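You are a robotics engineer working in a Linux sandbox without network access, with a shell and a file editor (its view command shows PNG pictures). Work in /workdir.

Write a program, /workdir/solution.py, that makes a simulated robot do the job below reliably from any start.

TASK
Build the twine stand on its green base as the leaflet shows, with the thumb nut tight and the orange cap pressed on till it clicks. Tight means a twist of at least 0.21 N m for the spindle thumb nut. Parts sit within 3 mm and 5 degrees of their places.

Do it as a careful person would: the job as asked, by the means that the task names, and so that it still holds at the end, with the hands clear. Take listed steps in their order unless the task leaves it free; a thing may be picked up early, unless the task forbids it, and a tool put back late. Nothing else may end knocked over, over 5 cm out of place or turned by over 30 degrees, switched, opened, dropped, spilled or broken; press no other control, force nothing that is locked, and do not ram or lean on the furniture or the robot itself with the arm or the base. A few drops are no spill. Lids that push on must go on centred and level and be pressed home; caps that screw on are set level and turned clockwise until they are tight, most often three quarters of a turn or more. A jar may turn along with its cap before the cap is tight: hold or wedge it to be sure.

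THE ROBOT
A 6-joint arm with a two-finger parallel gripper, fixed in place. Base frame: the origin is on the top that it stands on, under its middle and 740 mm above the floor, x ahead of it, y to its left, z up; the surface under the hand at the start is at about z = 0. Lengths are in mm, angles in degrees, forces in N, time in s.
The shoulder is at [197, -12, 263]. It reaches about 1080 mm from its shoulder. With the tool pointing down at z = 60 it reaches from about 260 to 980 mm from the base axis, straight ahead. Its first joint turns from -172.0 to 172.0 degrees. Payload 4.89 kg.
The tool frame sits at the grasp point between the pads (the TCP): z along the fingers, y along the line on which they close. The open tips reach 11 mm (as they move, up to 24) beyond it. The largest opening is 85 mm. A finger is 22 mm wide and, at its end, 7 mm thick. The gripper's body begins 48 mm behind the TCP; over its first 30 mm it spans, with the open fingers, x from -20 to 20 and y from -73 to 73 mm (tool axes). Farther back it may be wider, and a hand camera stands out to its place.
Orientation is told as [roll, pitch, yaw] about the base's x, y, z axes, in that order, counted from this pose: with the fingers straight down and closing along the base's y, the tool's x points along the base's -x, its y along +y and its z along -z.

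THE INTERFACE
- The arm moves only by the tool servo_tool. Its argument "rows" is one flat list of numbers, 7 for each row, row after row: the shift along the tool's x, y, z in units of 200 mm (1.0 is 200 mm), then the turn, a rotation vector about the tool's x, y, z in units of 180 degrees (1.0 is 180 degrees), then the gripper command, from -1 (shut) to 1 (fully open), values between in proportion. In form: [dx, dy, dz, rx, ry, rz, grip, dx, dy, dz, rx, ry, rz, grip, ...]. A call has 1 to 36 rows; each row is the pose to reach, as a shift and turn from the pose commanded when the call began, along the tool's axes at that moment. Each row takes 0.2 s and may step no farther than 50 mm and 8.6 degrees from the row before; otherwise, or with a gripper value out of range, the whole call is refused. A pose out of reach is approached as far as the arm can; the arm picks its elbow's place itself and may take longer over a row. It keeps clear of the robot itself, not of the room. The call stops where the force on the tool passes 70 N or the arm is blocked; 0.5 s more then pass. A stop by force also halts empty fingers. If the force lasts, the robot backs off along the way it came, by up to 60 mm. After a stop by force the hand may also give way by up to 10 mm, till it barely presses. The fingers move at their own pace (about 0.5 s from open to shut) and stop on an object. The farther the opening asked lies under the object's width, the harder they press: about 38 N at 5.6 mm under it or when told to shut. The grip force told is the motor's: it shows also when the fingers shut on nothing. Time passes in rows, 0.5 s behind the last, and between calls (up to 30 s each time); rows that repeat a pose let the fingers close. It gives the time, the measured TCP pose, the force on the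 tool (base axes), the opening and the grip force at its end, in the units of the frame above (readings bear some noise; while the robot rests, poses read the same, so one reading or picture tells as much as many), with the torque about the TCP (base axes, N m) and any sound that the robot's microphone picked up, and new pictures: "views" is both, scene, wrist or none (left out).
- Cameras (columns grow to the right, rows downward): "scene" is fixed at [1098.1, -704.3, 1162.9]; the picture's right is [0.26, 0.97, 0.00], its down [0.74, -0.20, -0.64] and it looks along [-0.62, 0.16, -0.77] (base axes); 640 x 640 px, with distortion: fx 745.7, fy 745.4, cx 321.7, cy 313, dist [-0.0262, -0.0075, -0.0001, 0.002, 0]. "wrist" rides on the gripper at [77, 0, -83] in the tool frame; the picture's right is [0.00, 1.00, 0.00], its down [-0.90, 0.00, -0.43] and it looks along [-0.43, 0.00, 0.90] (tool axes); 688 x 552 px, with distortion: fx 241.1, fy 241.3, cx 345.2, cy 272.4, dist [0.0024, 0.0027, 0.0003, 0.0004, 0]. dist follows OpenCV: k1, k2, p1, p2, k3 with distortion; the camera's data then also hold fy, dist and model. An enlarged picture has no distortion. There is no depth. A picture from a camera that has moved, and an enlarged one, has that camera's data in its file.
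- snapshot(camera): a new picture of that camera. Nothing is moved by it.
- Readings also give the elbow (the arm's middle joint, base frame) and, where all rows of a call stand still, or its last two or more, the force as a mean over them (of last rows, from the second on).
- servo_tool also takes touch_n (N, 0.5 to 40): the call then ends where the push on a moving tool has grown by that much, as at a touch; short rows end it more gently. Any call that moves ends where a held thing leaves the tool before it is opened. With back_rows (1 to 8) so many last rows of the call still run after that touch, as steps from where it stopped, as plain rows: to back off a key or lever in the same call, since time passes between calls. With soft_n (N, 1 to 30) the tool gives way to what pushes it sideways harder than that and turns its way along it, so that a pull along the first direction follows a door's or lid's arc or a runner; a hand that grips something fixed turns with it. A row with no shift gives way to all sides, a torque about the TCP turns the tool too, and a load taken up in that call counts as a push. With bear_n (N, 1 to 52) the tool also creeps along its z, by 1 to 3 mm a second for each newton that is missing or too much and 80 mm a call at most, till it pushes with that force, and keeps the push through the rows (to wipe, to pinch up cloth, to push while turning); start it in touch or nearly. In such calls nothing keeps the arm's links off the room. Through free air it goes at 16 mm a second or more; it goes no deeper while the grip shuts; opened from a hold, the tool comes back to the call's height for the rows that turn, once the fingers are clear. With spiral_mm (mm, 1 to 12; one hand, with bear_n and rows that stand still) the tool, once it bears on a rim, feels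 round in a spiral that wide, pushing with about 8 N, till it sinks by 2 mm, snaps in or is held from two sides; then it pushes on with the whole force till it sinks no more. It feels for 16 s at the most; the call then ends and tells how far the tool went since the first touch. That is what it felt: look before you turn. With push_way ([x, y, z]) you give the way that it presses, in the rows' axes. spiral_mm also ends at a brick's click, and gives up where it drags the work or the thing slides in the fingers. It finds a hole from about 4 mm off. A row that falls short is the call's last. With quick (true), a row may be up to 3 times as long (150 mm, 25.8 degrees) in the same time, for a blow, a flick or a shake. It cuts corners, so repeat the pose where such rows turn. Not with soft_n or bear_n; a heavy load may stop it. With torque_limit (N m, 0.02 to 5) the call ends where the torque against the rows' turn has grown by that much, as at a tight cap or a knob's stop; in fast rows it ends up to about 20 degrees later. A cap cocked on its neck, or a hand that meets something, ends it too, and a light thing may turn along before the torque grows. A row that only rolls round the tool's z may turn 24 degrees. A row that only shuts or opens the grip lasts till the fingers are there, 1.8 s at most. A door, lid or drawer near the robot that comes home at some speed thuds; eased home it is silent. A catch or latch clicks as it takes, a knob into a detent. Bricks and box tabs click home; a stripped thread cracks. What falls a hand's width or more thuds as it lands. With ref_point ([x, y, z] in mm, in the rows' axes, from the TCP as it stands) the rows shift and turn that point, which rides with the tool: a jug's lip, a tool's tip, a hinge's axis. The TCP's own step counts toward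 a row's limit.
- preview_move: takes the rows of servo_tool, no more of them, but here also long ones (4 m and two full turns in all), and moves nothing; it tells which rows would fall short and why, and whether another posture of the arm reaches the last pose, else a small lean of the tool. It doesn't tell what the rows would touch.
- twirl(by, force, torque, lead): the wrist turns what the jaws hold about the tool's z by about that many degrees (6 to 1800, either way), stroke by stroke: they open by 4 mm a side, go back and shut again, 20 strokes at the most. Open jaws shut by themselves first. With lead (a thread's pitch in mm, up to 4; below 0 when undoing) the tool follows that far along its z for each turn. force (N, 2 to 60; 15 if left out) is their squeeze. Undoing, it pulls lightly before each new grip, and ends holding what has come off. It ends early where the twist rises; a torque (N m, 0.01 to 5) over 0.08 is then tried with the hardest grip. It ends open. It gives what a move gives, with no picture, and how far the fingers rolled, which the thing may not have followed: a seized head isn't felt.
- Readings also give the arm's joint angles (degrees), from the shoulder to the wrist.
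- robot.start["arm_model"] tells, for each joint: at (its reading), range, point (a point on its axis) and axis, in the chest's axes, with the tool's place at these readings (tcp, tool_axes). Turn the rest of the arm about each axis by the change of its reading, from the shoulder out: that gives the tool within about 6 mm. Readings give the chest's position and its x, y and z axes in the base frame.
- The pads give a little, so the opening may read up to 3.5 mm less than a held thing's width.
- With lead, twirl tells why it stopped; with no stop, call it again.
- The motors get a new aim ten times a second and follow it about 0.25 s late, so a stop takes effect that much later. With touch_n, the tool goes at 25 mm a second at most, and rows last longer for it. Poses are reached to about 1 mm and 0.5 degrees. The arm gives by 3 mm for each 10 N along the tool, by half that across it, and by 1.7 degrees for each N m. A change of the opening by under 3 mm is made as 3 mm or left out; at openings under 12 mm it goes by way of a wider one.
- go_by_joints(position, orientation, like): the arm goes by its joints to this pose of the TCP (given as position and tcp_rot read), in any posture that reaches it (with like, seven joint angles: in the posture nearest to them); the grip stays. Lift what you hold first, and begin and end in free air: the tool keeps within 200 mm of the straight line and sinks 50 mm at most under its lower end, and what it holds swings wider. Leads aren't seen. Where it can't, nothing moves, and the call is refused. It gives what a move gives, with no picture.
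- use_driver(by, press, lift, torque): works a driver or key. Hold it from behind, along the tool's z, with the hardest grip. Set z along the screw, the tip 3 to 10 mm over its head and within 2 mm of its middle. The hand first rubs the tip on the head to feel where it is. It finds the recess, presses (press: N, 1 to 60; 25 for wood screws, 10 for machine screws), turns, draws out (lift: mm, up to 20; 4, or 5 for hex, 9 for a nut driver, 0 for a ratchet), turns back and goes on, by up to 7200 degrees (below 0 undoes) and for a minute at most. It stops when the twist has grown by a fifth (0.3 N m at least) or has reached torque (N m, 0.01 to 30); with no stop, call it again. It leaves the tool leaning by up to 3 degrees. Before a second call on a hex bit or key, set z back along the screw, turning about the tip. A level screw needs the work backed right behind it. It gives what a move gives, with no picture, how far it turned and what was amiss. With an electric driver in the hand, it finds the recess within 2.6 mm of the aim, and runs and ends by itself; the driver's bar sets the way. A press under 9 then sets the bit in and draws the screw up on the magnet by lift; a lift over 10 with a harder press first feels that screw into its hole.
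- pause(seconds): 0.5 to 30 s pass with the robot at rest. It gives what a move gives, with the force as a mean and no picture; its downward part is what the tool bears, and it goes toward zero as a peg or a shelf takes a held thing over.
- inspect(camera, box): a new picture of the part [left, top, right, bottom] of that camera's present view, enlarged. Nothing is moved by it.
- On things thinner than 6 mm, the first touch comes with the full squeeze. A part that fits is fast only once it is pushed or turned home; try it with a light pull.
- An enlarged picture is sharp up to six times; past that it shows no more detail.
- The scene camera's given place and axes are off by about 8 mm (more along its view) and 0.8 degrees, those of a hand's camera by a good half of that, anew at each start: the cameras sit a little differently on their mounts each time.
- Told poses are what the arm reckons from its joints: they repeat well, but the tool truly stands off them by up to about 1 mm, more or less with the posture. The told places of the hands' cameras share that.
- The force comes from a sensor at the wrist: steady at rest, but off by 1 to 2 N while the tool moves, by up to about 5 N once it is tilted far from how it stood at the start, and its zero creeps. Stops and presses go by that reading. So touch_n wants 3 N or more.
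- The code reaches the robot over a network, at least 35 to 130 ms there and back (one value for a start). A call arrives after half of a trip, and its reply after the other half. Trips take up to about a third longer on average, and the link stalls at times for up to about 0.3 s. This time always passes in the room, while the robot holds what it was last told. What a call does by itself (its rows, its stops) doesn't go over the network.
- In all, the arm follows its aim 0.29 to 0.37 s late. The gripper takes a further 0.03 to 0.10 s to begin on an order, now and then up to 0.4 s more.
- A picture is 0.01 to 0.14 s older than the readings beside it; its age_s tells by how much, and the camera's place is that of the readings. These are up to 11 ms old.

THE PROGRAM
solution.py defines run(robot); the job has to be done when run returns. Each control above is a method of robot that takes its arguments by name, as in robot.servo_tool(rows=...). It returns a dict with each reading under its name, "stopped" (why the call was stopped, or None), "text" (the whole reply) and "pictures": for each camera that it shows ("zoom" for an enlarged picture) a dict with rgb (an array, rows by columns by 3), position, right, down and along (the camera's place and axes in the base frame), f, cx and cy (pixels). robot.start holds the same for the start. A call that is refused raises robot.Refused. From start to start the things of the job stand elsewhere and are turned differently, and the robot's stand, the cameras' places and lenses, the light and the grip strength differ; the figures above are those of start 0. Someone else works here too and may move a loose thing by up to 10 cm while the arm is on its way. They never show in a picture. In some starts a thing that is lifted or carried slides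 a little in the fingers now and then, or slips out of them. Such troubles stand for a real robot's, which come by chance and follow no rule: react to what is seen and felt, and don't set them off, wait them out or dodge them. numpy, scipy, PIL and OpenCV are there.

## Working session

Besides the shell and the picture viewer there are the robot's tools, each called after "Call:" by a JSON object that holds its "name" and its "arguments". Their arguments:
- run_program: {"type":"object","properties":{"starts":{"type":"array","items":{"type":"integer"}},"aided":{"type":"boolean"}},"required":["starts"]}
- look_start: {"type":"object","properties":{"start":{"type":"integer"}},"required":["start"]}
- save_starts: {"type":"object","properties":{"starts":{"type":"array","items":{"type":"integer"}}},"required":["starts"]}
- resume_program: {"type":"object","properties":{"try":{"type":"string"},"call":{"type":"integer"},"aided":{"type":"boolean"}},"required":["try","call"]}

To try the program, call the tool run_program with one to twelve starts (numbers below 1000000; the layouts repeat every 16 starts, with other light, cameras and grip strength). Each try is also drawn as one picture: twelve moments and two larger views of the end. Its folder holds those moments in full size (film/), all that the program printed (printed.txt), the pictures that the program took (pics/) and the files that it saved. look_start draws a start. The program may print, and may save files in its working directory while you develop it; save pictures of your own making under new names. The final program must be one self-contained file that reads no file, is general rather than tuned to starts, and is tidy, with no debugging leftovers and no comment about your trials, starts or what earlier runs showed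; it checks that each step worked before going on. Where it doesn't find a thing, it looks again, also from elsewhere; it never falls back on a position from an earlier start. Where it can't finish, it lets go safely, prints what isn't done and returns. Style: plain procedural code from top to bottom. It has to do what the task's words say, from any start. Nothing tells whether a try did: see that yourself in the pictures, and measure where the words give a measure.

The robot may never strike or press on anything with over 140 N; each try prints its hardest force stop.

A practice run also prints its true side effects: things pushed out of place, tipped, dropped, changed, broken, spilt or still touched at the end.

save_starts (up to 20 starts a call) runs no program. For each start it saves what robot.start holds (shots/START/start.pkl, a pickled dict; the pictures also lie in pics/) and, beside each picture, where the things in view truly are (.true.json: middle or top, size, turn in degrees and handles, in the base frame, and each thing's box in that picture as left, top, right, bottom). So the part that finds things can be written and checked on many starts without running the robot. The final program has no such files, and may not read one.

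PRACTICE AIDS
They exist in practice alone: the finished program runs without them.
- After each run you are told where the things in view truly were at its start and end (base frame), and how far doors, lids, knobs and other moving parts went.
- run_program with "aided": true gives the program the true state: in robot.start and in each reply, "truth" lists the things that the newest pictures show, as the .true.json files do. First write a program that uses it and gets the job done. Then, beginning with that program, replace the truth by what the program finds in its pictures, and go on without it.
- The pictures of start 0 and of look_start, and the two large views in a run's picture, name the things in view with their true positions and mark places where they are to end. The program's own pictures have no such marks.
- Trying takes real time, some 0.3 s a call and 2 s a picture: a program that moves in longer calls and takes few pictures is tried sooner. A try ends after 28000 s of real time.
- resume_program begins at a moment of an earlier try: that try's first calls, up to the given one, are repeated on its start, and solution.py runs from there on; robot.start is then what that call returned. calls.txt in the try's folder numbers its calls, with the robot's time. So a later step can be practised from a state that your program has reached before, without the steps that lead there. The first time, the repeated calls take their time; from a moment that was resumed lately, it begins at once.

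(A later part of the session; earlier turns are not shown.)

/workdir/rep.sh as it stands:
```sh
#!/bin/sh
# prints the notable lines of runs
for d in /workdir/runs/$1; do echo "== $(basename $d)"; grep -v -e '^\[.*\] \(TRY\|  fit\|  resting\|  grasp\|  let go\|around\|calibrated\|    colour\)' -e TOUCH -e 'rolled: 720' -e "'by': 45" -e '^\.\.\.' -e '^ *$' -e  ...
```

Call:
{"name": "run_program", "arguments": {"starts": [3,2,4,15], "aided": true}}

```text
start 3: the program ran to its end; ended at 935 s after 413 calls; force stops 0; side effects: none; picture: runs/024_start3/film.png
truly, at the start (base frame, mm): spool carrier middle [781.0, 10.0, 11.0], turned 67.0 degrees; twine spool middle [688.0, -34.0, 37.0], turned 146.0 degrees; centring cone middle [924.0, -302.0, 12.0], turned -25.0 degrees; square guide post middle [686.0, -293.0, 61.0], turned 173.0 degrees; guide pulley middle [413.0, -430.0, 7.0], turned -86.0 degrees; drag weight middle [783.0, -338.0, 6.0], turned 127.0 degrees; spindle thumb nut middle [451.0, -174.0, 8.0], turned 16.0 degrees; post cap middle [455.0, -245.0, 9.0], turned 142.0 degrees; large round battery middle [316.0, -338.0, 31.0], turned -180.0 degrees; medium round battery middle [382.0, -298.0, 25.0], turned -130.0 degrees; large round battery middle [316.0, -263.0, 31.0], turned 155.0 degrees; battery leaflet middle [144.0, -527.0, 133.0], turned -180.0 degrees; medium round battery middle [382.0, -223.0, 25.0], turned -155.0 degrees; battery case lid middle [144.0, -343.0, 43.0], turned -180.0 degrees; large round battery middle [316.0, -188.0, 31.0], turned 130.0 degrees; twine stand leaflet middle [714.0, -484.0, 133.0], turned 179.0 degrees
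truly, at the end (base frame, mm): spool carrier middle [704.0, -188.0, 24.0], turned 4.0 degrees; twine spool middle [704.0, -188.0, 61.0], turned 56.0 degrees; centring cone middle [704.0, -188.0, 98.0], turned -86.0 degrees; square guide post middle [689.0, -228.0, 20.0], turned 95.0 degrees; guide pulley middle [413.0, -430.0, 7.0], turned -86.0 degrees; drag weight middle [783.0, -338.0, 6.0], turned 127.0 degrees; spindle thumb nut middle [704.0, -188.0, 118.0], turned -19.0 degrees; post cap middle [455.0, -245.0, 9.0], turned 142.0 degrees
                                                                                                                                                                                                                                                                                                                                                                                                                                                                                                                                                                                                                                                                                                                                                                                                                                                                                                                                                                                                                                                                                                                                                                                                                                                                                                                                                                                                                                                                                                                                                                                                                                                                                                                                                                                                                                                                                                                     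                                                                                                                                                                                                                                                                                                                                                                                                                                                                                                                                                                                                                                                            
cpu 276 calls 413

start 2: the program ran to its end; ended at 1497 s after 622 calls; force stops 0; side effects: tw pulley on the floor; picture: runs/024_start2/film.png
truly, at the start (base frame, mm): spool carrier middle [554.0, -128.0, 11.0], turned -108.0 degrees; twine spool middle [797.0, -231.0, 37.0], turned -102.0 degrees; centring cone middle [750.0, -427.0, 12.0], turned 101.0 degrees; square guide post middle [623.0, -429.0, 61.0], turned 177.0 degrees; guide pulley middle [349.0, -170.0, 7.0], turned -7.0 degrees; drag weight middle [711.0, -331.0, 6.0], turned -21.0 degrees; spindle thumb nut middle [352.0, -359.0, 8.0], turned -119.0 degrees; post cap middle [570.0, -343.0, 9.0], turned 166.0 degrees; large round battery middle [217.0, -388.0, 31.0], turned 180.0 degrees; medium round battery middle [283.0, -348.0, 25.0], turned -130.0 degrees; large round battery middle [217.0, -313.0, 31.0], turned 155.0 degrees; medium round battery middle [283.0, -273.0, 25.0], turned -155.0 degrees; large round battery middle [217.0, -238.0, 31.0], turned 130.0 degrees; battery leaflet middle [45.0, -577.0, 133.0], turned 180.0 degrees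; battery case lid middle [45.0, -393.0, 43.0], turned 180.0 degrees; twine stand leaflet middle [565.0, -577.0, 133.0], turned 180.0 degrees
truly, at the end (base frame, mm): spool carrier middle [606.0, -238.0, 25.0], turned -168.0 degrees; twine spool middle [606.0, -238.0, 61.0], turned 168.0 degrees; centring cone middle [606.0, -238.0, 98.0], turned -167.0 degrees; square guide post middle [503.0, -238.0, 69.0], turned 180.0 degrees; drag weight middle [711.0, -331.0, 6.0], turned -21.0 degrees; spindle thumb nut middle [605.0, -238.0, 118.0], turned -123.0 degrees; post cap middle [570.0, -343.0, 9.0], turned 166.0 degrees; medium round battery middle [283.0, -348.0, 25.0], turned -130.0 degrees; large round battery middle [217.0, -313.0, 31.0], turned 155.0 degrees; large round battery middle [217.0, -388.0, 31.0], turned 180.0 degrees; medium round battery middle [283.0, -273.0, 25.0], turned -155.0 degrees; large round battery middle [217.0, -238.0, 31.0], turned 130.0 degrees; battery case lid middle [45.0, -393.0, 43.0], turned 180.0 degrees; battery case middle [45.0, -238.0, 17.0], turned 180.0 degrees; battery leaflet middle [45.0, -577.0, 133.0], turned 180.0 degrees; drilled beech block middle [573.0, -426.0, 13.0], turned 177.0 degrees
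                                                                                                                                                                                                                                                                                                                                                                                                                                                                                                                                                                                                                                                                                                                                                                                                                                                                                                                                                                                                                                                                                                                                                                                                                                                                                                                                                                                                                                                                                                                                                                                                                                                                                                                                                                                                                                                                                                                                                                                                                                                                                                                                                                                                                                                                                                                                                                                                                                                                                                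                                                                                 
cpu 643 calls 622

start 4: the program ran to its end; ended at 1110 s after 580 calls; force stops 0; side effects: pressed on wallx- with the arm or base; picture: runs/024_start4/film.png
truly, at the start (base frame, mm): spool carrier middle [307.0, -747.0, 11.0], turned 49.0 degrees; twine spool middle [493.0, -660.0, 37.0], turned -5.0 degrees; centring cone middle [248.0, -794.0, 12.0], turned -141.0 degrees; square guide post middle [195.0, -695.0, 61.0], turned 127.0 degrees; guide pulley middle [384.0, -511.0, 7.0], turned 139.0 degrees; drag weight middle [259.0, -388.0, 6.0], turned -95.0 degrees; spindle thumb nut middle [383.0, -654.0, 8.0], turned 34.0 degrees; post cap middle [60.0, -450.0, 9.0], turned 44.0 degrees; medium round battery middle [-11.0, -411.0, 25.0], turned -175.0 degrees; medium round battery middle [42.0, -358.0, 25.0], turned 160.0 degrees; large round battery middle [-33.0, -339.0, 31.0], turned 110.0 degrees; large round battery middle [-86.0, -392.0, 31.0], turned 135.0 degrees; large round battery middle [21.0, -286.0, 31.0], turned 85.0 degrees; drilled beech block middle [164.0, -656.0, 13.0], turned 127.0 degrees; twine stand leaflet middle [27.0, -772.0, 133.0], turned 135.0 degrees; battery case lid middle [-211.0, -274.0, 43.0], turned 135.0 degrees
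truly, at the end (base frame, mm): spool carrier middle [295.0, -561.0, 25.0], turned -25.0 degrees; twine spool middle [296.0, -561.0, 61.0], turned -95.0 degrees; centring cone middle [295.0, -561.0, 98.0], turned -141.0 degrees; square guide post middle [223.0, -488.0, 69.0], turned 135.0 degrees; guide pulley middle [223.0, -488.0, 96.0], turned -174.0 degrees; drag weight middle [372.0, -556.0, 14.0], turned 105.0 degrees; spindle thumb nut middle [295.0, -561.0, 118.0], turned 15.0 degrees; post cap middle [60.0, -450.0, 9.0], turned 44.0 degrees; large round battery middle [21.0, -286.0, 31.0], turned 85.0 degrees; medium round battery middle [42.0, -358.0, 25.0], turned 160.0 degrees; battery case middle [-101.0, -165.0, 17.0], turned 135.0 degrees; large round battery middle [-33.0, -339.0, 31.0], turned 110.0 degrees
                                                                                                                                                                                                                                                                                                                                                                                                                                                                                                                                                                                                                                                                                                                                                                                                                                                                                                                                                                                                                                                                                                                                                                                                                                                                                                                                                                                                                                                                                                                                                                                                                        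                                                                                                                                                                                                                                                                                                                                                                                                                                                                                                                                                                                                                                                                                                                                                                                                                                                                                                                                                         
cpu 293 calls 580

start 15: the program ran to its end; ended at 1114 s after 591 calls; force stops 0; side effects: none; picture: runs/024_start15/film.png
truly, at the start (base frame, mm): spool carrier middle [617.0, -14.0, 11.0], turned 34.0 degrees; twine spool middle [761.0, -263.0, 37.0], turned -66.0 degrees; centring cone middle [379.0, -105.0, 12.0], turned 176.0 degrees; square guide post middle [585.0, -322.0, 61.0], turned 179.0 degrees; guide pulley middle [673.0, -295.0, 7.0], turned -58.0 degrees; drag weight middle [495.0, -70.0, 6.0], turned -105.0 degrees; spindle thumb nut middle [339.0, -398.0, 8.0], turned -159.0 degrees; post cap middle [720.0, -100.0, 9.0], turned -15.0 degrees
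truly, at the end (base frame, mm): spool carrier middle [653.0, -187.0, 25.0], turned -23.0 degrees; twine spool middle [653.0, -187.0, 61.0], turned 24.0 degrees; centring cone middle [653.0, -187.0, 99.0], turned -95.0 degrees; square guide post middle [551.0, -187.0, 69.0], turned 0.0 degrees; guide pulley middle [551.0, -187.0, 96.0], turned -7.0 degrees; drag weight middle [552.0, -187.0, 109.0], turned 135.0 degrees; spindle thumb nut middle [653.0, -187.0, 118.0], turned -87.0 degrees; post cap middle [551.0, -187.0, 124.0], turned 31.0 degrees; drilled beech block middle [535.0, -322.0, 13.0], turned 177.0 degrees; medium round battery middle [331.0, -222.0, 25.0], turned -155.0 degrees; medium round battery middle [331.0, -297.0, 25.0], turned -130.0 degrees; twine stand leaflet middle [652.0, -472.0, 133.0], turned -180.0 degrees; large round battery middle [265.0, -187.0, 31.0], turned 130.0 degrees; large round battery middle [265.0, -262.0, 31.0], turned 155.0 degrees; large round battery middle [265.0, -337.0, 31.0], turned -180.0 degrees
                                                                                                                                                                                                                                                                                                                                                                                                                                                                                                                                                                                                                                                                                                                                                                                                                                                                                                                                                                                                                                                                                                                                                                                                                                                                                                                                                                                  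                                                                                                                                                                                                                                                                                                                                                                                                                                                                                                                                                                                                                                                                                                                                                                                                                                                                                                                                                                                                                                                                                                                                                                                               
cpu 196 calls 591
```

```bash
cd /workdir && ./rep.sh '024_*' 150 45
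```

```text
== 024_start15
DROP post (array([ 12., -101., 6.]), 90)
the post has to be turned over first
 call 305 {'bear_n': 5, 'spiral_mm': 4, [555.0, -210.8, 98.4] F [0.2, -0.9, 1.4] w 11.9 | the tool went since the first touch: [3.8, -3.6, -10.9]; sto
DROP pulley (array([-171., 57., 7.]), 0)
DROP weight (array([-55., 119., 6.]), 180)
DROP cap (array([128., 144., 9.]), 180)
 call 496 {'touch_n': 6} [767.6, -47.2, 28.2] F [0.7, -2.1, -2.0] w 38.0 | the forearm leant on something, up to 74 N; hardest press of base, trunk or
the cap has to be turned over first
[528 1019s] SLID cap [ -6.34 0. -18.75 0. -45. 0. ] -> [ -6.34 -0. -17.52 0. -53.16 0. ] | true-est [0.6 0. 0.1] tilt 98
the cap has to be turned over first
 call 579 {} [551.4, -186.8, 156.8] F [-0.2, -0.2, 10.2] w 0.0 | heard: snap; hardest press of base, trunk or arm so far: 74 N; stops so far: 1
The twine stand is built.
cpu 196 calls 591
== 024_start2
DROP post (array([-18., -39., 20.]), 90)
 call 277 {'bear_n': 5, 'spiral_mm': 4, [504.0, -259.9, 87.8] F [0.7, -0.8, 1.7] w 12.0 | the tool went since the first touch: [0.6, -2.5, -21.3]; sto
 call 311 pause {'seconds': 2} [468.5, -215.3, 102.1] F [0.7, 0.2, 0.2] w 48.0 | heard: thud, thud
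DROP pulley (array([-125., 351., -723.]), 90)
[357 749s] leaning pulley 90:0.39 87:0.37 120:0.17 91:0.32 35:0.20 100:0.19 171:0.25 24:0.19
[357 749s] NOT MADE OUT pulley None m 0.00 | true-est [ 125.9 545.9 -730. ] tilt 90
[369 792s] leaning pulley 90:0.26 89:0.24 91:0.24 90:0.21 91:0.21 7:0.22 83:0.21 176:0.18
[369 792s] NOT MADE OUT pulley None m 0.00 | true-est [ 253.9 551.9 -730. ] tilt 90
[399 864s] leaning pulley 92:0.22 84:0.18 86:0.21 85:0.16 110:0.19 93:0.20 86:0.16 82:0.21
[399 864s] NOT MADE OUT pulley None m 0.00 | true-est [-262.1 545.9 -730. ] tilt 90
[411 910s] leaning pulley 91:0.29 95:0.21 95:0.20 86:0.30 91:0.23 89:0.17 104:0.17 79:0.23
[411 910s] NOT MADE OUT pulley None m 0.00 | true-est [-194.1 545.9 -730. ] tilt 90
[441 983s] leaning pulley 92:0.38 89:0.35 92:0.33 102:0.23 92:0.39 89:0.38 96:0.24 86:0.29
[441 983s] NOT MADE OUT pulley None m 0.00 | true-est [ -14.1 545.9 -730. ] tilt 90
[453 1026s] leaning pulley 102:0.35 77:0.36 103:0.33 77:0.34 77:0.37 77:0.37 91:0.30 99:0.28
[453 1026s] NOT MADE OUT pulley None m 0.00 | true-est [ -34.1 545.9 -730. ] tilt 90
[483 1081s] leaning pulley 97:0.30 89:0.32 94:0.34 83:0.30 88:0.39 95:0.31 178:0.25 178:0.25
[483 1081s] NOT MADE OUT pulley None m 0.00 | true-est [ 125.9 545.9 -730. ] tilt 90
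[495 1124s] leaning pulley 88:0.23 88:0.27 98:0.18 92:0.26 92:0.26 14:0.19 9:0.22 96:0.27
[495 1124s] NOT MADE OUT pulley None m 0.00 | true-est [ 253.9 551.9 -730. ] tilt 90
[525 1193s] leaning pulley 92:0.28 90:0.37 90:0.29 91:0.35 104:0.22 116:0.23 87:0.19 113:0.21
[525 1193s] NOT MADE OUT pulley None m 0.00 | true-est [ -14.1 545.9 -730. ] tilt 90
[537 1236s] leaning pulley 89:0.32 103:0.33 77:0.36 78:0.33 90:0.29 105:0.27 92:0.29 77:0.31
[537 1236s] NOT MADE OUT pulley None m 0.00 | true-est [ -34.1 545.9 -730. ] tilt 90
[567 1312s] leaning pulley 88:0.27 86:0.16 84:0.17 111:0.16 96:0.23 85:0.16 76:0.15 75:0.14
[567 1312s] NOT MADE OUT pulley None m 0.00 | true-est [-262.1 545.9 -730. ] tilt 90
[579 1358s] leaning pulley 97:0.31 90:0.20 90:0.22 60:0.17 87:0.27 81:0.19 79:0.28 113:0.19
[579 1358s] NOT MADE OUT pulley None m 0.00 | true-est [-242.1 545.9 -730. ] tilt 90
[609 1431s] leaning pulley 174:0.50 6:0.46 169:0.43 159:0.38 173:0.44 6:0.42 9:0.38 5:0.34
[609 1431s] NOT MADE OUT pulley None m 0.00 | true-est [ 279.9 295.9 -730. ] tilt 90
[621 1471s] leaning pulley 149:0.23 150:0.23 32:0.22 24:0.23 3:0.21 149:0.23 168:0.29 179:0.24
[621 1471s] NOT MADE OUT pulley None m 0.00 | true-est [ 207.9 333.9 -730. ] tilt 90
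the pulley was not found
Not fitted: pulley, weight, cap
cpu 643 calls 622
== 024_start3
DROP post (array([-15., -41., 20.]), 90)
[262 587s] leaning post 2:0.42 17:0.39 2:0.40 2:0.42 0:0.35 19:0.44 1:0.36 2:0.35
[262 587s] NOT MADE OUT post None m 0.00 | true-est [ 3.6 64.5 -41. ] tilt 90
[274 627s] leaning post 19:0.35 21:0.35 25:0.32 151:0.34 166:0.37 160:0.38 17:0.34 161:0.30
[274 627s] NOT MADE OUT post None m 0.00 | true-est [102.5 51.8 -41. ] tilt 90
[304 702s] leaning post 81:0.38 93:0.39 102:0.37 80:0.38 91:0.38 81:0.39 92:0.36 107:0.29
[304 702s] NOT MADE OUT post None m 0.00 | true-est [ 234.8 -420.6 -35. ] tilt 90
[316 739s] leaning post 90:0.35 83:0.37 102:0.36 81:0.36 80:0.31 92:0.35 151:0.26 96:0.34
[316 739s] NOT MADE OUT post None m 0.00 | true-est [ 118.8 -420.6 -35. ] tilt 90
[346 805s] leaning post 76:0.34 73:0.32 118:0.28 90:0.36 76:0.31 118:0.31 51:0.34 53:0.33
[346 805s] NOT MADE OUT post None m 0.00 | true-est [456.8 207.4 -35. ] tilt 90
[358 838s] leaning post 83:0.39 112:0.36 85:0.40 82:0.35 116:0.36 117:0.37 116:0.37 82:0.40
[358 838s] NOT MADE OUT post None m 0.00 | true-est [428.8 131.4 -35. ] tilt 90
 call 381 {} [326.3, 171.2, 259.8] F [-0.2, 0.1, 0.6] w 60.4 | the upper arm leant on something, up to 39 N; stopped in row 20: the arm was blocked
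the arm was held up on its way
 call 384 {} [306.6, 191.4, 257.5] F [0.2, -0.3, 0.2] w 60.4 | the upper arm leant on something, up to 44 N; hardest press of base, trunk or arm so fa
the arm was held up on its way
 call 387 {} [315.6, 193.4, 256.1] F [0.6, 0.1, 0.5] w 60.4 | the upper arm leant on something, up to 58 N; hardest press of base, trunk or arm so far
the arm was held up on its way
 call 390 {} [306.8, 210.0, 253.7] F [-0.4, -0.1, 0.6] w 60.4 | the upper arm leant on something, up to 47 N; hardest press of base, trunk or arm so f
the arm was held up on its way
 call 393 {} [300.3, 221.8, 252.2] F [-0.1, 0.5, 0.1] w 60.4 | the upper arm leant on something, up to 48 N; hardest press of base, trunk or arm so fa
the arm was held up on its way
 call 396 {} [280.8, 232.8, 249.8] F [0.7, -1.0, 1.1] w 60.4 | the upper arm leant on something, up to 54 N; hardest press of base, trunk or arm so fa
the arm was held up on its way
 call 399 {} [289.3, 234.2, 248.0] F [0.7, 0.1, 0.2] w 60.4 | the upper arm leant on something, up to 72 N; hardest press of base, trunk or arm so far
the arm was held up on its way
 call 402 {} [274.3, 240.9, 247.4] F [1.0, -0.3, 0.1] w 60.4 | the upper arm leant on something, up to 41 N; hardest press of base, trunk or arm so fa
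the arm was held up on its way
 call 405 {} [283.7, 241.1, 246.5] F [0.7, 0.1, 1.0] w 60.4 | the upper arm leant on something, up to 74 N; hardest press of base, trunk or arm so far
the arm was held up on its way
 call 408 {} [281.1, 247.0, 246.6] F [0.6, -0.6, 0.6] w 60.4 | the upper arm leant on something, up to 45 N; hardest press of base, trunk or arm so fa
the arm was held up on its way
 call 411 {} [278.3, 251.4, 246.4] F [0.4, 0.3, 0.9] w 60.4 | the upper arm leant on something, up to 45 N; hardest press of base, trunk or arm so far
the arm was held up on its way
the post could not be fitted
Not fitted: post, pulley, weight, cap
cpu 276 calls 413
== 024_start4
DROP post (array([ 26., -100., 6.]), 90)
[258 558s] leaning post 0:0.33 0:0.35 1:0.35 124:0.32 2:0.30 1:0.30 0:0.29 20:0.30
[258 558s] NOT MADE OUT post None m 0.00 | true-est [ 47.5 45.6 -55. ] tilt 90
[270 596s] leaning post 20:0.33 21:0.33 87:0.28 24:0.34 2:0.30 156:0.33 0:0.31 1:0.28
[270 596s] NOT MADE OUT post None m 0.00 | true-est [107.6 -33.7 -55. ] tilt 90
the post has to be turned over first
 call 349 {'bear_n': 5, 'spiral_mm': 4, [208.5, -504.6, 87.4] F [0.5, 1.5, 0.5] w 12.0 | the tool went since the first touch: [-1.6, -2.2, -21.5]; sto
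DROP pulley (array([-127., 31., 21.]), 0)
DROP weight (array([51., 58., 14.]), 44)
[470 924s] leaning weight 136:0.68 44:0.69 135:0.68 45:0.68 44:0.68 45:0.69 135:0.68 44:0.68
[470 924s] NOT MADE OUT weight None m 0.00 | true-est [-2.2 -0.6 8.5] tilt 44
[511 996s] leaning weight 80:0.31 100:0.32 101:0.25 80:0.33 103:0.11 80:0.33 102:0.22 86:0.10
[511 996s] NOT MADE OUT weight None m 0.00 | true-est [ 234.7 -309.3 8.5] tilt 44
[523 1035s] leaning weight 88:0.30 89:0.27 87:0.37 87:0.36 89:0.22 87:0.37 95:0.36 84:0.29
[523 1035s] NOT MADE OUT weight None m 0.00 | true-est [ 230.7 -363.3 8.5] tilt 44
 call 548 {} [240.0, -107.7, 250.4] F [0.0, -0.8, -1.1] w 60.0 | the forearm leant on something, up to 249 N; hardest press of base, trunk or arm so f
the arm was held up on its way
 call 551 {} [246.7, -113.2, 248.4] F [-1.2, -0.2, -0.8] w 60.0 | the forearm leant on something, up to 140 N; hardest press of base, trunk or arm so 
the arm was held up on its way
 call 554 {} [254.0, -110.3, 248.1] F [-0.8, -0.9, -1.2] w 60.0 | the forearm leant on something, up to 135 N; hardest press of base, trunk or arm so 
the arm was held up on its way
 call 557 {} [246.7, -90.1, 245.1] F [-1.4, -0.4, 0.4] w 59.7 | the forearm leant on something, up to 531 N; hardest press of base, trunk or arm so fa
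the arm was held up on its way
 call 560 {} [253.9, -97.7, 243.3] F [0.0, -0.7, -0.8] w 59.7 | the forearm leant on something, up to 155 N; hardest press of base, trunk or arm so fa
the arm was held up on its way
 call 563 {} [257.4, -96.6, 243.7] F [-0.2, -0.1, -0.8] w 60.0 | the forearm leant on something, up to 193 N; hardest press of base, trunk or arm so f
the arm was held up on its way
 call 566 {} [250.3, -84.1, 243.2] F [-0.2, 0.2, -0.8] w 60.0 | the forearm leant on something, up to 370 N; hardest press of base, trunk or arm so fa
the arm was held up on its way
 call 569 {} [257.7, -91.4, 242.8] F [-0.2, 0.3, -0.3] w 60.0 | the forearm leant on something, up to 104 N; hardest press of base, trunk or arm so fa
the arm was held up on its way
 call 572 {} [261.2, -92.6, 243.7] F [-0.6, -0.2, -1.4] w 60.0 | the forearm leant on something, up to 160 N; hardest press of base, trunk or arm so f
the arm was held up on its way
 call 575 {} [260.8, -92.1, 243.8] F [0.0, 0.0, -1.3] w 60.0 | the forearm leant on something, up to 285 N; hardest press of base, trunk or arm so far
the arm was held up on its way
 call 578 {} [262.7, -93.0, 244.4] F [-0.2, -0.4, -1.3] w 60.0 | the forearm leant on something, up to 172 N; hardest press of base, trunk or arm so f
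the arm was held up on its way
the weight could not be fitted
Not fitted: weight, cap
cpu 293 calls 580
```

```bash
cd /workdir && ls && cat mk.sh && wc -l src/* && cat src/a_head.py src/b_shapes.py src/c_parts.py
```

```text
dev
mk.sh
mont.py
pics
rep.sh
runs
shots
solution.py
src
src_v1
start0
#!/bin/sh
cd /workdir; cat src/[a-y]_*.py > solution.py; [ "$1" = final ] || cat dev/dbg.py $1 >> solution.py; python3 -c "import solution" && wc -l solution.py
   25 src/a_head.py
  112 src/b_shapes.py
   63 src/c_parts.py
  220 src/d_vision.py
  236 src/e_arm.py
  193 src/f_find.py
  340 src/g_work.py
 1189 total
"""Builds the twine stand: finds each part with the hand camera, sets it in its place and checks it there.

Lengths are in mm and angles in degrees. A pose is [x, y, z, yaw, pitch, roll]. The hand's pose has its origin at
the TCP, its z from the fingers up to the wrist, and the camera on its -x side.
"""
from types import SimpleNamespace

import cv2
import numpy as np
from scipy.optimize import least_squares
from scipy.spatial import cKDTree
from scipy.spatial.transform import Rotation

UP = np.array([0.0, 0.0, 1.0])
DOWN = np.diag([-1.0, 1.0, -1.0])
SHOULDER = np.array([60.0, 0.0, 263.0])


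class Setback(Exception):
    """A step did not work out, and is worth another try."""


class Impasse(Exception):
    """The job cannot go on."""


# ---------------------------------------------------------------- geometry

def heading(degrees):
    """Level unit vector at that angle from the base's x."""
    return np.array([np.cos(np.radians(degrees)), np.sin(np.radians(degrees)), 0.0])


def bearing(vector):
    return float(np.degrees(np.arctan2(vector[1], vector[0])))


def unit(vectors):
    return vectors / (np.linalg.norm(vectors, axis=-1, keepdims=True) + 1e-9)


def pose_axes(pose):
    """The axes of a pose, or of each in a stack of poses."""
    return Rotation.from_euler("ZYX", np.asarray(pose, float)[..., 3:], degrees=True).as_matrix()


def placed(points, pose):
    return np.asarray(points, float) @ pose_axes(pose).T + pose[:3]


def upright(place, yaw=0.0):
    return np.array([*place, yaw, 0.0, 0.0])


def raised(pose, height):
    return pose + [0, 0, height, 0, 0, 0]


def apart(a, b):
    """The level distance between two places."""
    return float(np.linalg.norm(np.subtract(a[:2], b[:2])))


def slant(axes):
    """How far the z of these axes is from straight up."""
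    return float(np.degrees(np.arccos(np.clip(axes[2, 2], -1, 1))))


# ---------------------------------------------------------------- shapes of the things

def body(profile, sides=48, stretch=1.0, at=(0, 0, 0)):
    """A (radius, height) outline swept round z: round, or with 4 sides a box stretched along x."""
    return SimpleNamespace(profile=np.array(profile, float), sides=sides,
                           scale=np.array([stretch, 1.0, 1.0]), at=np.array(at, float))


def ring(*outside):
    """A round body with that outside, and a chamfered bore for the spindle or the post's pin."""
    top = outside[-1][1]
    return body([*outside, (5.1, top), (4.3, top - 0.8), (4.3, 0.8), (5.1, 0)])


def box(length, width, bottom, top, x=0):
    half = width / 2
    return body([(0, bottom), (half, bottom), (half, top), (0, top)], 4, length / width, (x, 0, 0))


def edges_of(solid):
    """Points along a body's edges: place, stretch of edge and the normals of the two faces that meet there."""
    turn = (np.arange(solid.sides) + 0.5) * 2 * np.pi / solid.sides
    hoop = np.stack([np.cos(turn), np.sin(turn), 0 * turn], -1) / np.cos(np.pi / solid.sides)
    corner = (solid.profile[:, None, :1] * hoop + solid.profile[:, None, 1:] * UP) * solid.scale + solid.at
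    above, beside = np.roll(corner, -1, 0), np.roll(corner, -1, 1)
    normal = unit(np.cross(beside - above, np.roll(above, -1, 1) - corner))
    rows = []
    for end, other in (beside, np.roll(normal, 1, 0)), (above, np.roll(normal, 1, 1)):
        for a, b, n, m in zip(*(array.reshape(-1, 3) for array in (corner, end, normal, other))):
            length = np.linalg.norm(b - a)
            if length > 0.1 and abs(n @ n + m @ m - 2) < 0.1:
                count = int(np.ceil(min(length / 3, 6 + length / 10)))
                rows += [(a + (b - a) * (k + 0.5) / count, (b - a) / count, n, m) for k in range(count)]
    return np.array(rows)


def inside(bodies, points):
    found = np.zeros(points.shape[:-1], bool)
    for solid in bodies:
        local = (points - solid.at) / solid.scale
        r = np.linalg.norm(local[..., :2], ord=np.inf if solid.sides == 4 else 2, axis=-1)
        z, odd = local[..., 2], np.zeros_like(found)
        for (r0, z0), (r1, z1) in zip(solid.profile, np.roll(solid.profile, -1, 0)):
            if z0 != z1:
                odd ^= ((z0 > z) != (z1 > z)) & (r < r0 + (z - z0) * (r1 - r0) / (z1 - z0))
        found |= odd
    return found


def shape(*bodies):
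    """A thing's model: its bodies, their edges, and a cloud of points that fills it."""
    edges = np.concatenate([edges_of(solid) for solid in bodies])
    low, high = edges[:, 0].min(0) + 0.2, edges[:, 0].max(0) - 0.2
    lattice = np.stack(np.meshgrid(*(np.linspace(a, b, int((b - a) / 4) + 2) for a, b in zip(low, high))), -1)
    cloud = np.concatenate([lattice[inside(bodies, lattice)], edges[::2, 0]])
    return SimpleNamespace(bodies=bodies, edges=edges, cloud=cloud)


def outline(model, eye):
    """The contour and crease points of a model that are seen from eye, with their directions."""
    point, along, first, second = model.edges.transpose(1, 0, 2)
    ray = unit(eye - point)
    faces = (np.sum(first * ray, 1) > 0).astype(int) + (np.sum(second * ray, 1) > 0)
    drawn = (faces == 1) | ((faces == 2) & (np.sum(first * second, 1) < 0.8))
    point, along, ray, out = point[drawn], along[drawn], ray[drawn], unit(first + second)[drawn]
    path = (point + 0.2 * out)[:, None] + ray[:, None] * np.geomspace(0.5, 90, 18)[:, None]
    seen = ~inside(model.bodies, path).any(1)
    return point[seen], along[seen]


def part(bodies, colour, width, grip, depth, tilts, pin, seat):
    """A part, with its origin at the point where it is gripped, grip above its foot.

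    width: across the jaws; depth: how far the fingertips go past that point; tilts: the ways it can lie;
    pin: what it goes on; seat: the height of its foot when it is in place.
    """
    for solid in bodies:
        solid.at = solid.at - grip * UP
    model = shape(*bodies)
    height = float(model.edges[:, 0, 2].max()) + grip
    return SimpleNamespace(model=model, patch=(colour, min(grip + 4, 50), width), square=bodies[0].sides == 4,
                           width=width, height=height, middle=(height / 2 - grip) * UP, size=max(width, height),
                           reversible=len(bodies) == 1 and 180 not in tilts,
                           grip=grip, depth=depth, tilts=tilts, pin=pin, seat=seat)


# Colours as the function colours() tells them: their middles and how far they stray.
WOOD = (0, -0.02, 0), (0.09, 0.19, 9)
GREEN = (-0.52, -0.41, -0.2), (0.24, 0.17, 0.9)
BEECH = (-0.1, 0, 0.1), (0.055, 0.12, 0.6)
TWINE = (-0.17, -0.02, 0.2), (0.075, 0.15, 0.8)
GREY = (0.07, -0.36, -0.4), (0.12, 0.13, 0.65)
STEEL = (0.05, -0.34, 0.2), (0.12, 0.13, 0.6)
WHITE = (0.03, -0.28, 0.65), (0.12, 0.13, 0.6)
RED = (1.05, 0.25, -0.5), (0.55, 0.35, 9)
BRASS = (-0.75, 0.35, 0), (0.4, 0.3, 9)
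ORANGE = (-0.08, 0.45, 0), (0.35, 0.25, 9)

PARTS = {
    "carrier": part([ring((27.9, 0), (27.9, 9.6), (9.7, 9.6), (9.7, 15.5), (7.5, 21))],
                    GREY, 56, 5, 3.5, (0, 90, 157, 180), "spindle", 14),
    "spool": part([body([(10, 0), (25, 1.5), (27, 7), (27, 67), (24.2, 72.7), (12.5, 73.2), (12.5, 73.8),
                         (10, 73.8)])], TWINE, 53.5, 60, 14, (0, 90), "spindle", 23.6),
    "cone": part([ring((7.5, 0), (9.7, 5.5), (9.7, 11.4), (18.9, 11.4), (18.9, 23))],
                 RED, 37.8, 17, 5, (0, 46, 90, 180), "spindle", 87),
    "nut": part([ring((8.9, 0), (8.9, 4.7), (14.7, 4.7), (14.4, 16))],
                BRASS, 29.3, 10, 5, (0, 90, 180), "spindle", 117),
    "post": part([box(12, 12, 0, 75), body([(0, 75), (4, 75), (4, 108.8), (3, 110), (0, 110)])],
                 STEEL, 12, 64, 12, (0, 90), "socket", 14),
    "pulley": part([ring((17.1, 0), (17.1, 4), (12, 7), (17.1, 10), (17.1, 14))],
                   WHITE, 34, 7, 5.5, (0, 90), "post", 89),
    "weight": part([ring((14.8, 0), (14.8, 11))], GREY, 29.6, 5.5, 4, (0, 90), "post", 103),
    "cap": part([body([(5.1, 0), (11, 0), (11, 14.7), (10.5, 15.9), (9, 17.1), (6, 18), (0, 18), (0, 9), (4.3, 9),
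                       (4.3, 0.8)])], ORANGE, 22, 8, 5.5, (0, 90, 180), "post", 116),
}
NUT_RUN = 7  # how far the nut runs down its thread from where it first sits

# The base's origin lies on the table under the spindle; its x points away from the socket.
SOCKET_AT, TIP_AT = np.array([-102.0, 0, 34]), np.array([0.0, 0, 128])
BASE = shape(box(186, 96, 0, 14, -40), box(23, 24, 0, 4, 64.5), box(23, 24, 0, 4, -144.5),
             body([(6.4, 14), (16, 14), (16, 34), (6.4, 34)], 4, at=(-102, 0, 0)))
SOCKET = shape(body([(6.3, -20), (16.2, -20), (16.2, 0), (7.6, 0), (6.3, -0.6)], 4))
SPINDLE = shape(body([(0, 14), (4, 14), (4, 128), (0, 128)], 12))
SPINDLE_TIP = shape(body([(0, -26), (4, -26), (4, -2.2), (3, 0), (0, 0)]))
BLOCK = shape(box(170, 56, 0, 26))
BASE_PATCH, BLOCK_PATCH, LYING_POST_PATCH = (GREEN, 12, 186, 96), (BEECH, 24, 170, 56), (STEEL, 10, 100, 12)
POST_IN_BLOCK = np.array([50.0, 0, 6])
# A leaflet's board, as points: it rises from its front edge, which runs along y, and leans back towards -x.
LEAFLET = np.array([(-z * 0.577 - back, y, z)
                    for z in range(0, 270, 8) for y in range(-216, 217, 8) for back in (0, 30)])
BEHIND_LEAFLET = np.array([(-x, y, 0) for x in range(20, 300, 20) for y in range(-220, 221, 20)])
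```

```bash
cd /workdir && cat src/d_vision.py
```

```text
# ---------------------------------------------------------------- pictures

def make_view(picture, hand=None, rows=None, table=None):
    """A picture with its camera.

    hand: the pose of the hand that carries it; rows: how many are free of fingers; table: the top's tint, if known.
    """
    eye = np.array(picture["position"], float)
    axes = np.array([picture["right"], picture["down"], picture["along"]], float).T
    return SimpleNamespace(rgb=picture["rgb"], hand=hand, rows=rows, table=table, cache={},
                           told=(eye, axes), eye=eye, axes=axes, f=np.array([picture["f"], picture.get("fy", picture["f"])]),
                           centre=np.array([picture["cx"], picture["cy"]]), dist=picture.get("dist", np.zeros(5)))


def remount(view, mount):
    """Corrects a hand camera's view for the error of its mount: a shift and a turn in the hand's axes."""
    axes = pose_axes(view.hand)
    view.eye = view.told[0] + axes @ mount[:3]
    view.axes = Rotation.from_rotvec(axes @ mount[3:], degrees=True).as_matrix() @ view.told[1]
    return view


def project(view, points):
    seen = (np.asarray(points, float) - view.eye) @ view.axes
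    flat = np.clip(seen[..., :2] / np.maximum(seen[..., 2:], 1), -2, 2)
    if np.any(view.dist):
        k1, k2, p1, p2 = view.dist[:4]
        x, y = flat[..., 0], flat[..., 1]
        r = x * x + y * y
        gain = 1 + k1 * r + k2 * r * r
        flat = np.stack([x * gain + 2 * p1 * x * y + p2 * (r + 2 * x * x),
                         y * gain + p1 * (r + 2 * y * y) + 2 * p2 * x * y], -1)
    return flat * view.f + view.centre


def sample(image, pixels):
    return cv2.remap(image, pixels.astype("f4"), None, cv2.INTER_LINEAR)


def slopes(view, blur):
    """The picture's colour gradients along its columns and rows, at that blur."""
    if blur not in view.cache:
        soft = cv2.GaussianBlur(np.log(view.rgb.astype("f4") + 20), (0, 0), blur)
        view.cache[blur] = [cv2.Sobel(soft, -1, dx, 1 - dx, scale=blur / 8) for dx in (1, 0)]
    return view.cache[blur]


def edge_match(views, model, poses, blur):
    """For each of some nearby poses: how well the model's outline lies on edges of the pictures, 0 to 1."""
    axes, total = pose_axes(poses).transpose(0, 2, 1), 0
    for view in views:
        point, along = outline(model, axes[0] @ (view.eye - poses[0, :3]))
        pixel = project(view, point @ axes + poses[:, None, :3])
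        run = project(view, placed(point + along, poses[0])) - pixel[0]
        weight, run = np.linalg.norm(run, axis=1) + 1e-6, unit(run).astype("f4")
        by_column, by_row = (sample(slope, pixel) for slope in slopes(view, blur))
        across = np.linalg.norm(by_column * run[:, 1:] - by_row * run[:, :1], axis=-1)
        lengthwise = np.linalg.norm(by_column * run[:, :1] + by_row * run[:, 1:], axis=-1)
        total = total + across / (across + 2 * lengthwise + 0.05) @ weight / weight.sum()
    return total / len(views)


def fit(views, model, pose, spread, blurs=(5, 3, 2)):
    """Moves a pose by about spread (per coordinate) to where the model's outline matches best."""
    random = np.random.default_rng(0)
    pose, scatter, count = np.array(pose, float), np.diag(np.array(spread, float)), 1000
    for blur in blurs:
        for _ in range(5):
            tried = np.vstack([pose, pose + random.normal(size=(count, len(scatter))) @ scatter])
            match = edge_match(views, model, tried, blur)
            best = tried[np.argsort(-match)[:10]]
            scatter = np.linalg.qr(np.vstack([(best - best[0]) / 4, 0.25 * scatter]), mode="r")
            pose, count = best[0], 150
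        scatter = 2 * scatter
    return best.mean(0), float(match.max())


def calibrate(sights, base):
    """The camera's mount error and the base's pose, from (view, model, place on the base) of socket and tip."""
    start = state = np.r_[np.zeros(6), base[:4]]
    trust = np.array([4, 4, 4, 0.4, 0.4, 0.4, 20, 20, 0.3, 2])

    def misses(state, marks):
        gaps = []
        for view, place, pixel in marks:
            point = placed(place, upright(state[6:9], state[9]))
            distance = np.linalg.norm(point - remount(view, state[:6]).eye)
            gaps += [*(project(view, point) - pixel) / view.f * distance / (0.1 + 0.001 * distance)]
        return np.r_[gaps, (state - start) / trust]

    for spread in 6, 1.2, 0.5:
        marks = []
        for view, model, place in sights:
            if model is SOCKET or spread < 2:
                guess = upright(placed(place, upright(state[6:9], state[9])), state[9])
                pose, _ = fit([remount(view, state[:6])], model, guess, [spread, spread, 0, 0.3, 0, 0], (5, 3, 1.5))
                marks += [(view, place, project(view, pose[:3]))]
        state = least_squares(misses, state, args=(marks,), loss="soft_l1").x
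    return state[:6], upright(state[6:9], state[9]), float(np.median(np.abs(misses(state, marks)[:-len(state)])))


def colours(view):
    """Per pixel, in logs and against the wooden top: magenta over green, red over blue, and brightness."""
    if "colours" not in view.cache:
        level = np.log(cv2.GaussianBlur(view.rgb[:view.rows].astype("f4"), (0, 0), 1) + 4)
        tint = level @ np.array([[1, -2, 1], [0.5, 0, -0.5], [0, 1, 0]], "f4").T
        if view.table is None:
            wood = (tint[..., 1] > 0.12) & (np.abs(tint[..., 0]) < 0.3)
            view.table = np.median(tint[wood] if wood.any() else tint.reshape(-1, 3), axis=0)
        view.cache["colours"] = tint - view.table
    return view.cache["colours"]


def likeness(view, colour):
    """Per pixel: how like that colour it is, 0 to 1."""
    if colour not in view.cache:
        middle, stray = np.float32(colour)
        view.cache[colour] = 1 / (1 + np.sum(((colours(view) - middle) / stray) ** 2, -1) ** 3)
    return view.cache[colour]


def colour_match(views, item, pose):
    """How much more of a part at that pose has its colour than of what lies round it, 0 to 1."""
    points, leads = placed(item.model.cloud, pose), []
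    for view in views:
        like, pixels = likeness(view, item.patch[0]), project(view, points)
        covered = cv2.fillConvexPoly(np.ones(like.shape, "u1"), cv2.convexHull(pixels.astype("i4")), 0)
        gap = cv2.distanceTransform(covered, cv2.DIST_L2, 3) * np.linalg.norm(pose[:3] - view.eye) / view.f[0]
        rim = (gap > 1.5) & (gap < 6)
        leads += [sample(like, pixels[None]).mean() - like[rim].sum() / max(rim.sum(), 1)]
    return float(np.mean(leads))


def grid(centre, half, cell, height):
    steps = np.arange(-(half // cell), half // cell + 1) * cell
    x, y = np.meshgrid(steps + centre[0], steps + centre[1])
    return np.stack([x, y, np.full(x.shape, float(height))], -1)


def plan_map(views, points, *wanted):
    """How like one of those colours a grid's points look, as a mean over the views; and how many views show them."""
    total, count = 0, 0
    for view in views:
        pixel, like = project(view, points), np.max([likeness(view, colour) for colour in wanted], axis=0)
        total, count = total + sample(like, pixel), count + sample(np.ones_like(like), pixel)
    return total / np.maximum(count, 1), count


def mean_over(image, mask):
    return cv2.filter2D(image, -1, mask.astype("f4") / mask.sum(), borderType=cv2.BORDER_CONSTANT)


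def spot(views, patch, centre, half, shun=()):
    """The best place for a patch of colour with table round it: its match, and its pose on the table.

    patch: its colour, its height, and a disc's diameter or a rectangle's length and width. Places near the points
    in shun are passed over.
    """
    colour, height, *size = patch
    cell, gap = 2 if max(size) < 50 else 4, 2 + height / 5
    points, offsets = grid(centre, half + max(size) / 2, cell, height), grid((0, 0), max(size) * 0.6 + 24, cell, 0)
    like, _ = plan_map(views, points, colour)
    ground, _ = plan_map(views, points, *(other for other in (WOOD, BEECH, GREEN) if other != colour))
    allowed, best = np.linalg.norm(points[..., :2] - centre[:2], axis=-1) < half, (-1, None)
    if len(shun):
        allowed &= np.isinf(cKDTree(np.array(shun)[:, :2]).query(points[..., :2], distance_upper_bound=20)[0])
    for yaw in range(0, 180, 4) if len(size) == 2 else [0]:
        local = np.abs(offsets @ pose_axes(upright((0, 0, 0), yaw)))[..., :2]
        out = np.max((local if len(size) == 2 else np.linalg.norm(local, axis=-1)[..., None]) - np.divide(size, 2), -1)
        match = allowed * mean_over(like, out < -1) * mean_over(ground * (1 - like), (out > gap) & (out < gap + 10))
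        if match.max() > best[0]:
            best = float(match.max()), upright(points.reshape(-1, 3)[match.argmax()] * [1, 1, 0], yaw)
    return best


def find_leaflets(views, centre):
    """The poses of the leaflets' front edges: long white strips with bare table before them and at their ends."""
    points, offsets = grid(centre, 750, 5, 3), grid((0, 0), 250, 5, 0)
    white, _ = plan_map(views, points, WHITE)
    wood, _ = plan_map(views, points, WOOD, BEECH)
    matches, yaws = [], np.arange(0, 360, 3)
    for yaw in yaws:
        x, y, _ = np.moveaxis(offsets @ pose_axes(upright((0, 0, 0), yaw)), -1, 0)
        strip, ends = np.abs(y) < 210, (np.abs(np.abs(y) - 228) < 15) & (np.abs(x + 8) < 8)
        matches += [mean_over(white, strip & (np.abs(x + 8) < 8)) * mean_over(wood, strip & (np.abs(x - 8) < 8))
                    * np.minimum(mean_over(wood, ends & (y > 0)), mean_over(wood, ends & (y < 0)))]
    match, turn, found = np.max(matches, 0), yaws[np.argmax(matches, 0)], []
    while match.max() > 0.15:
        found += [upright(points.reshape(-1, 3)[match.argmax()] * [1, 1, 0], turn.flat[match.argmax()])]
        match[np.linalg.norm(points - found[-1][:3], axis=-1) < 350] = 0
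    return found


def resting_poses(item, ground, tilts):
    """The ways in which a part may lie, at those tilts, with its middle over that pose on the ground."""
    for tilt in tilts:
        for turn in range(0, 360 if tilt % 180 else 90 if item.square else 30, 30):
            pose = np.array([0.0, 0, 0, ground[3] + turn, tilt, 0])
            points = placed(item.model.edges[:, 0], pose)
            pose[:3] = ground[:3] - [*(points.min(0) + points.max(0))[:2] / 2, points[:, 2].min()]
            yield pose


def fits_resting(views, item, ground):
    """Likely poses, with their matches, of a part that lies freely near that pose on the ground."""
    def refit(pose, size, blurs):
        turn, sway = 3 * size * (item.square or bool(pose[4] % 180)), 0.7 * (item.square and size == 1)
        return fit(views, item.model, pose, [size, size, 0, turn, sway, sway], blurs)

    rough = sorted((refit(pose, 3, (5,)) for pose in resting_poses(item, ground, item.tilts)), key=lambda f: -f[1])
    return [refit(pose, 1, (3, 2)) for rank, (pose, _) in enumerate(rough) if rank < 3 or not round(pose[4]) % 180]


def fits_leaning(views, item, ground):
    """The same for a part that leans on something, at any tilt."""
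    rough = [fit(views, item.model, pose, [3, 3, 3, 7, 6, 0], (8,))
             for pose in resting_poses(item, ground, range(20, 180, 28))]
    rough = sorted(rough, key=lambda found: -found[1])[:8]
    return [fit(views, item.model, pose, [1, 1, 2, 3, 3, 0]) for pose, _ in rough]
```

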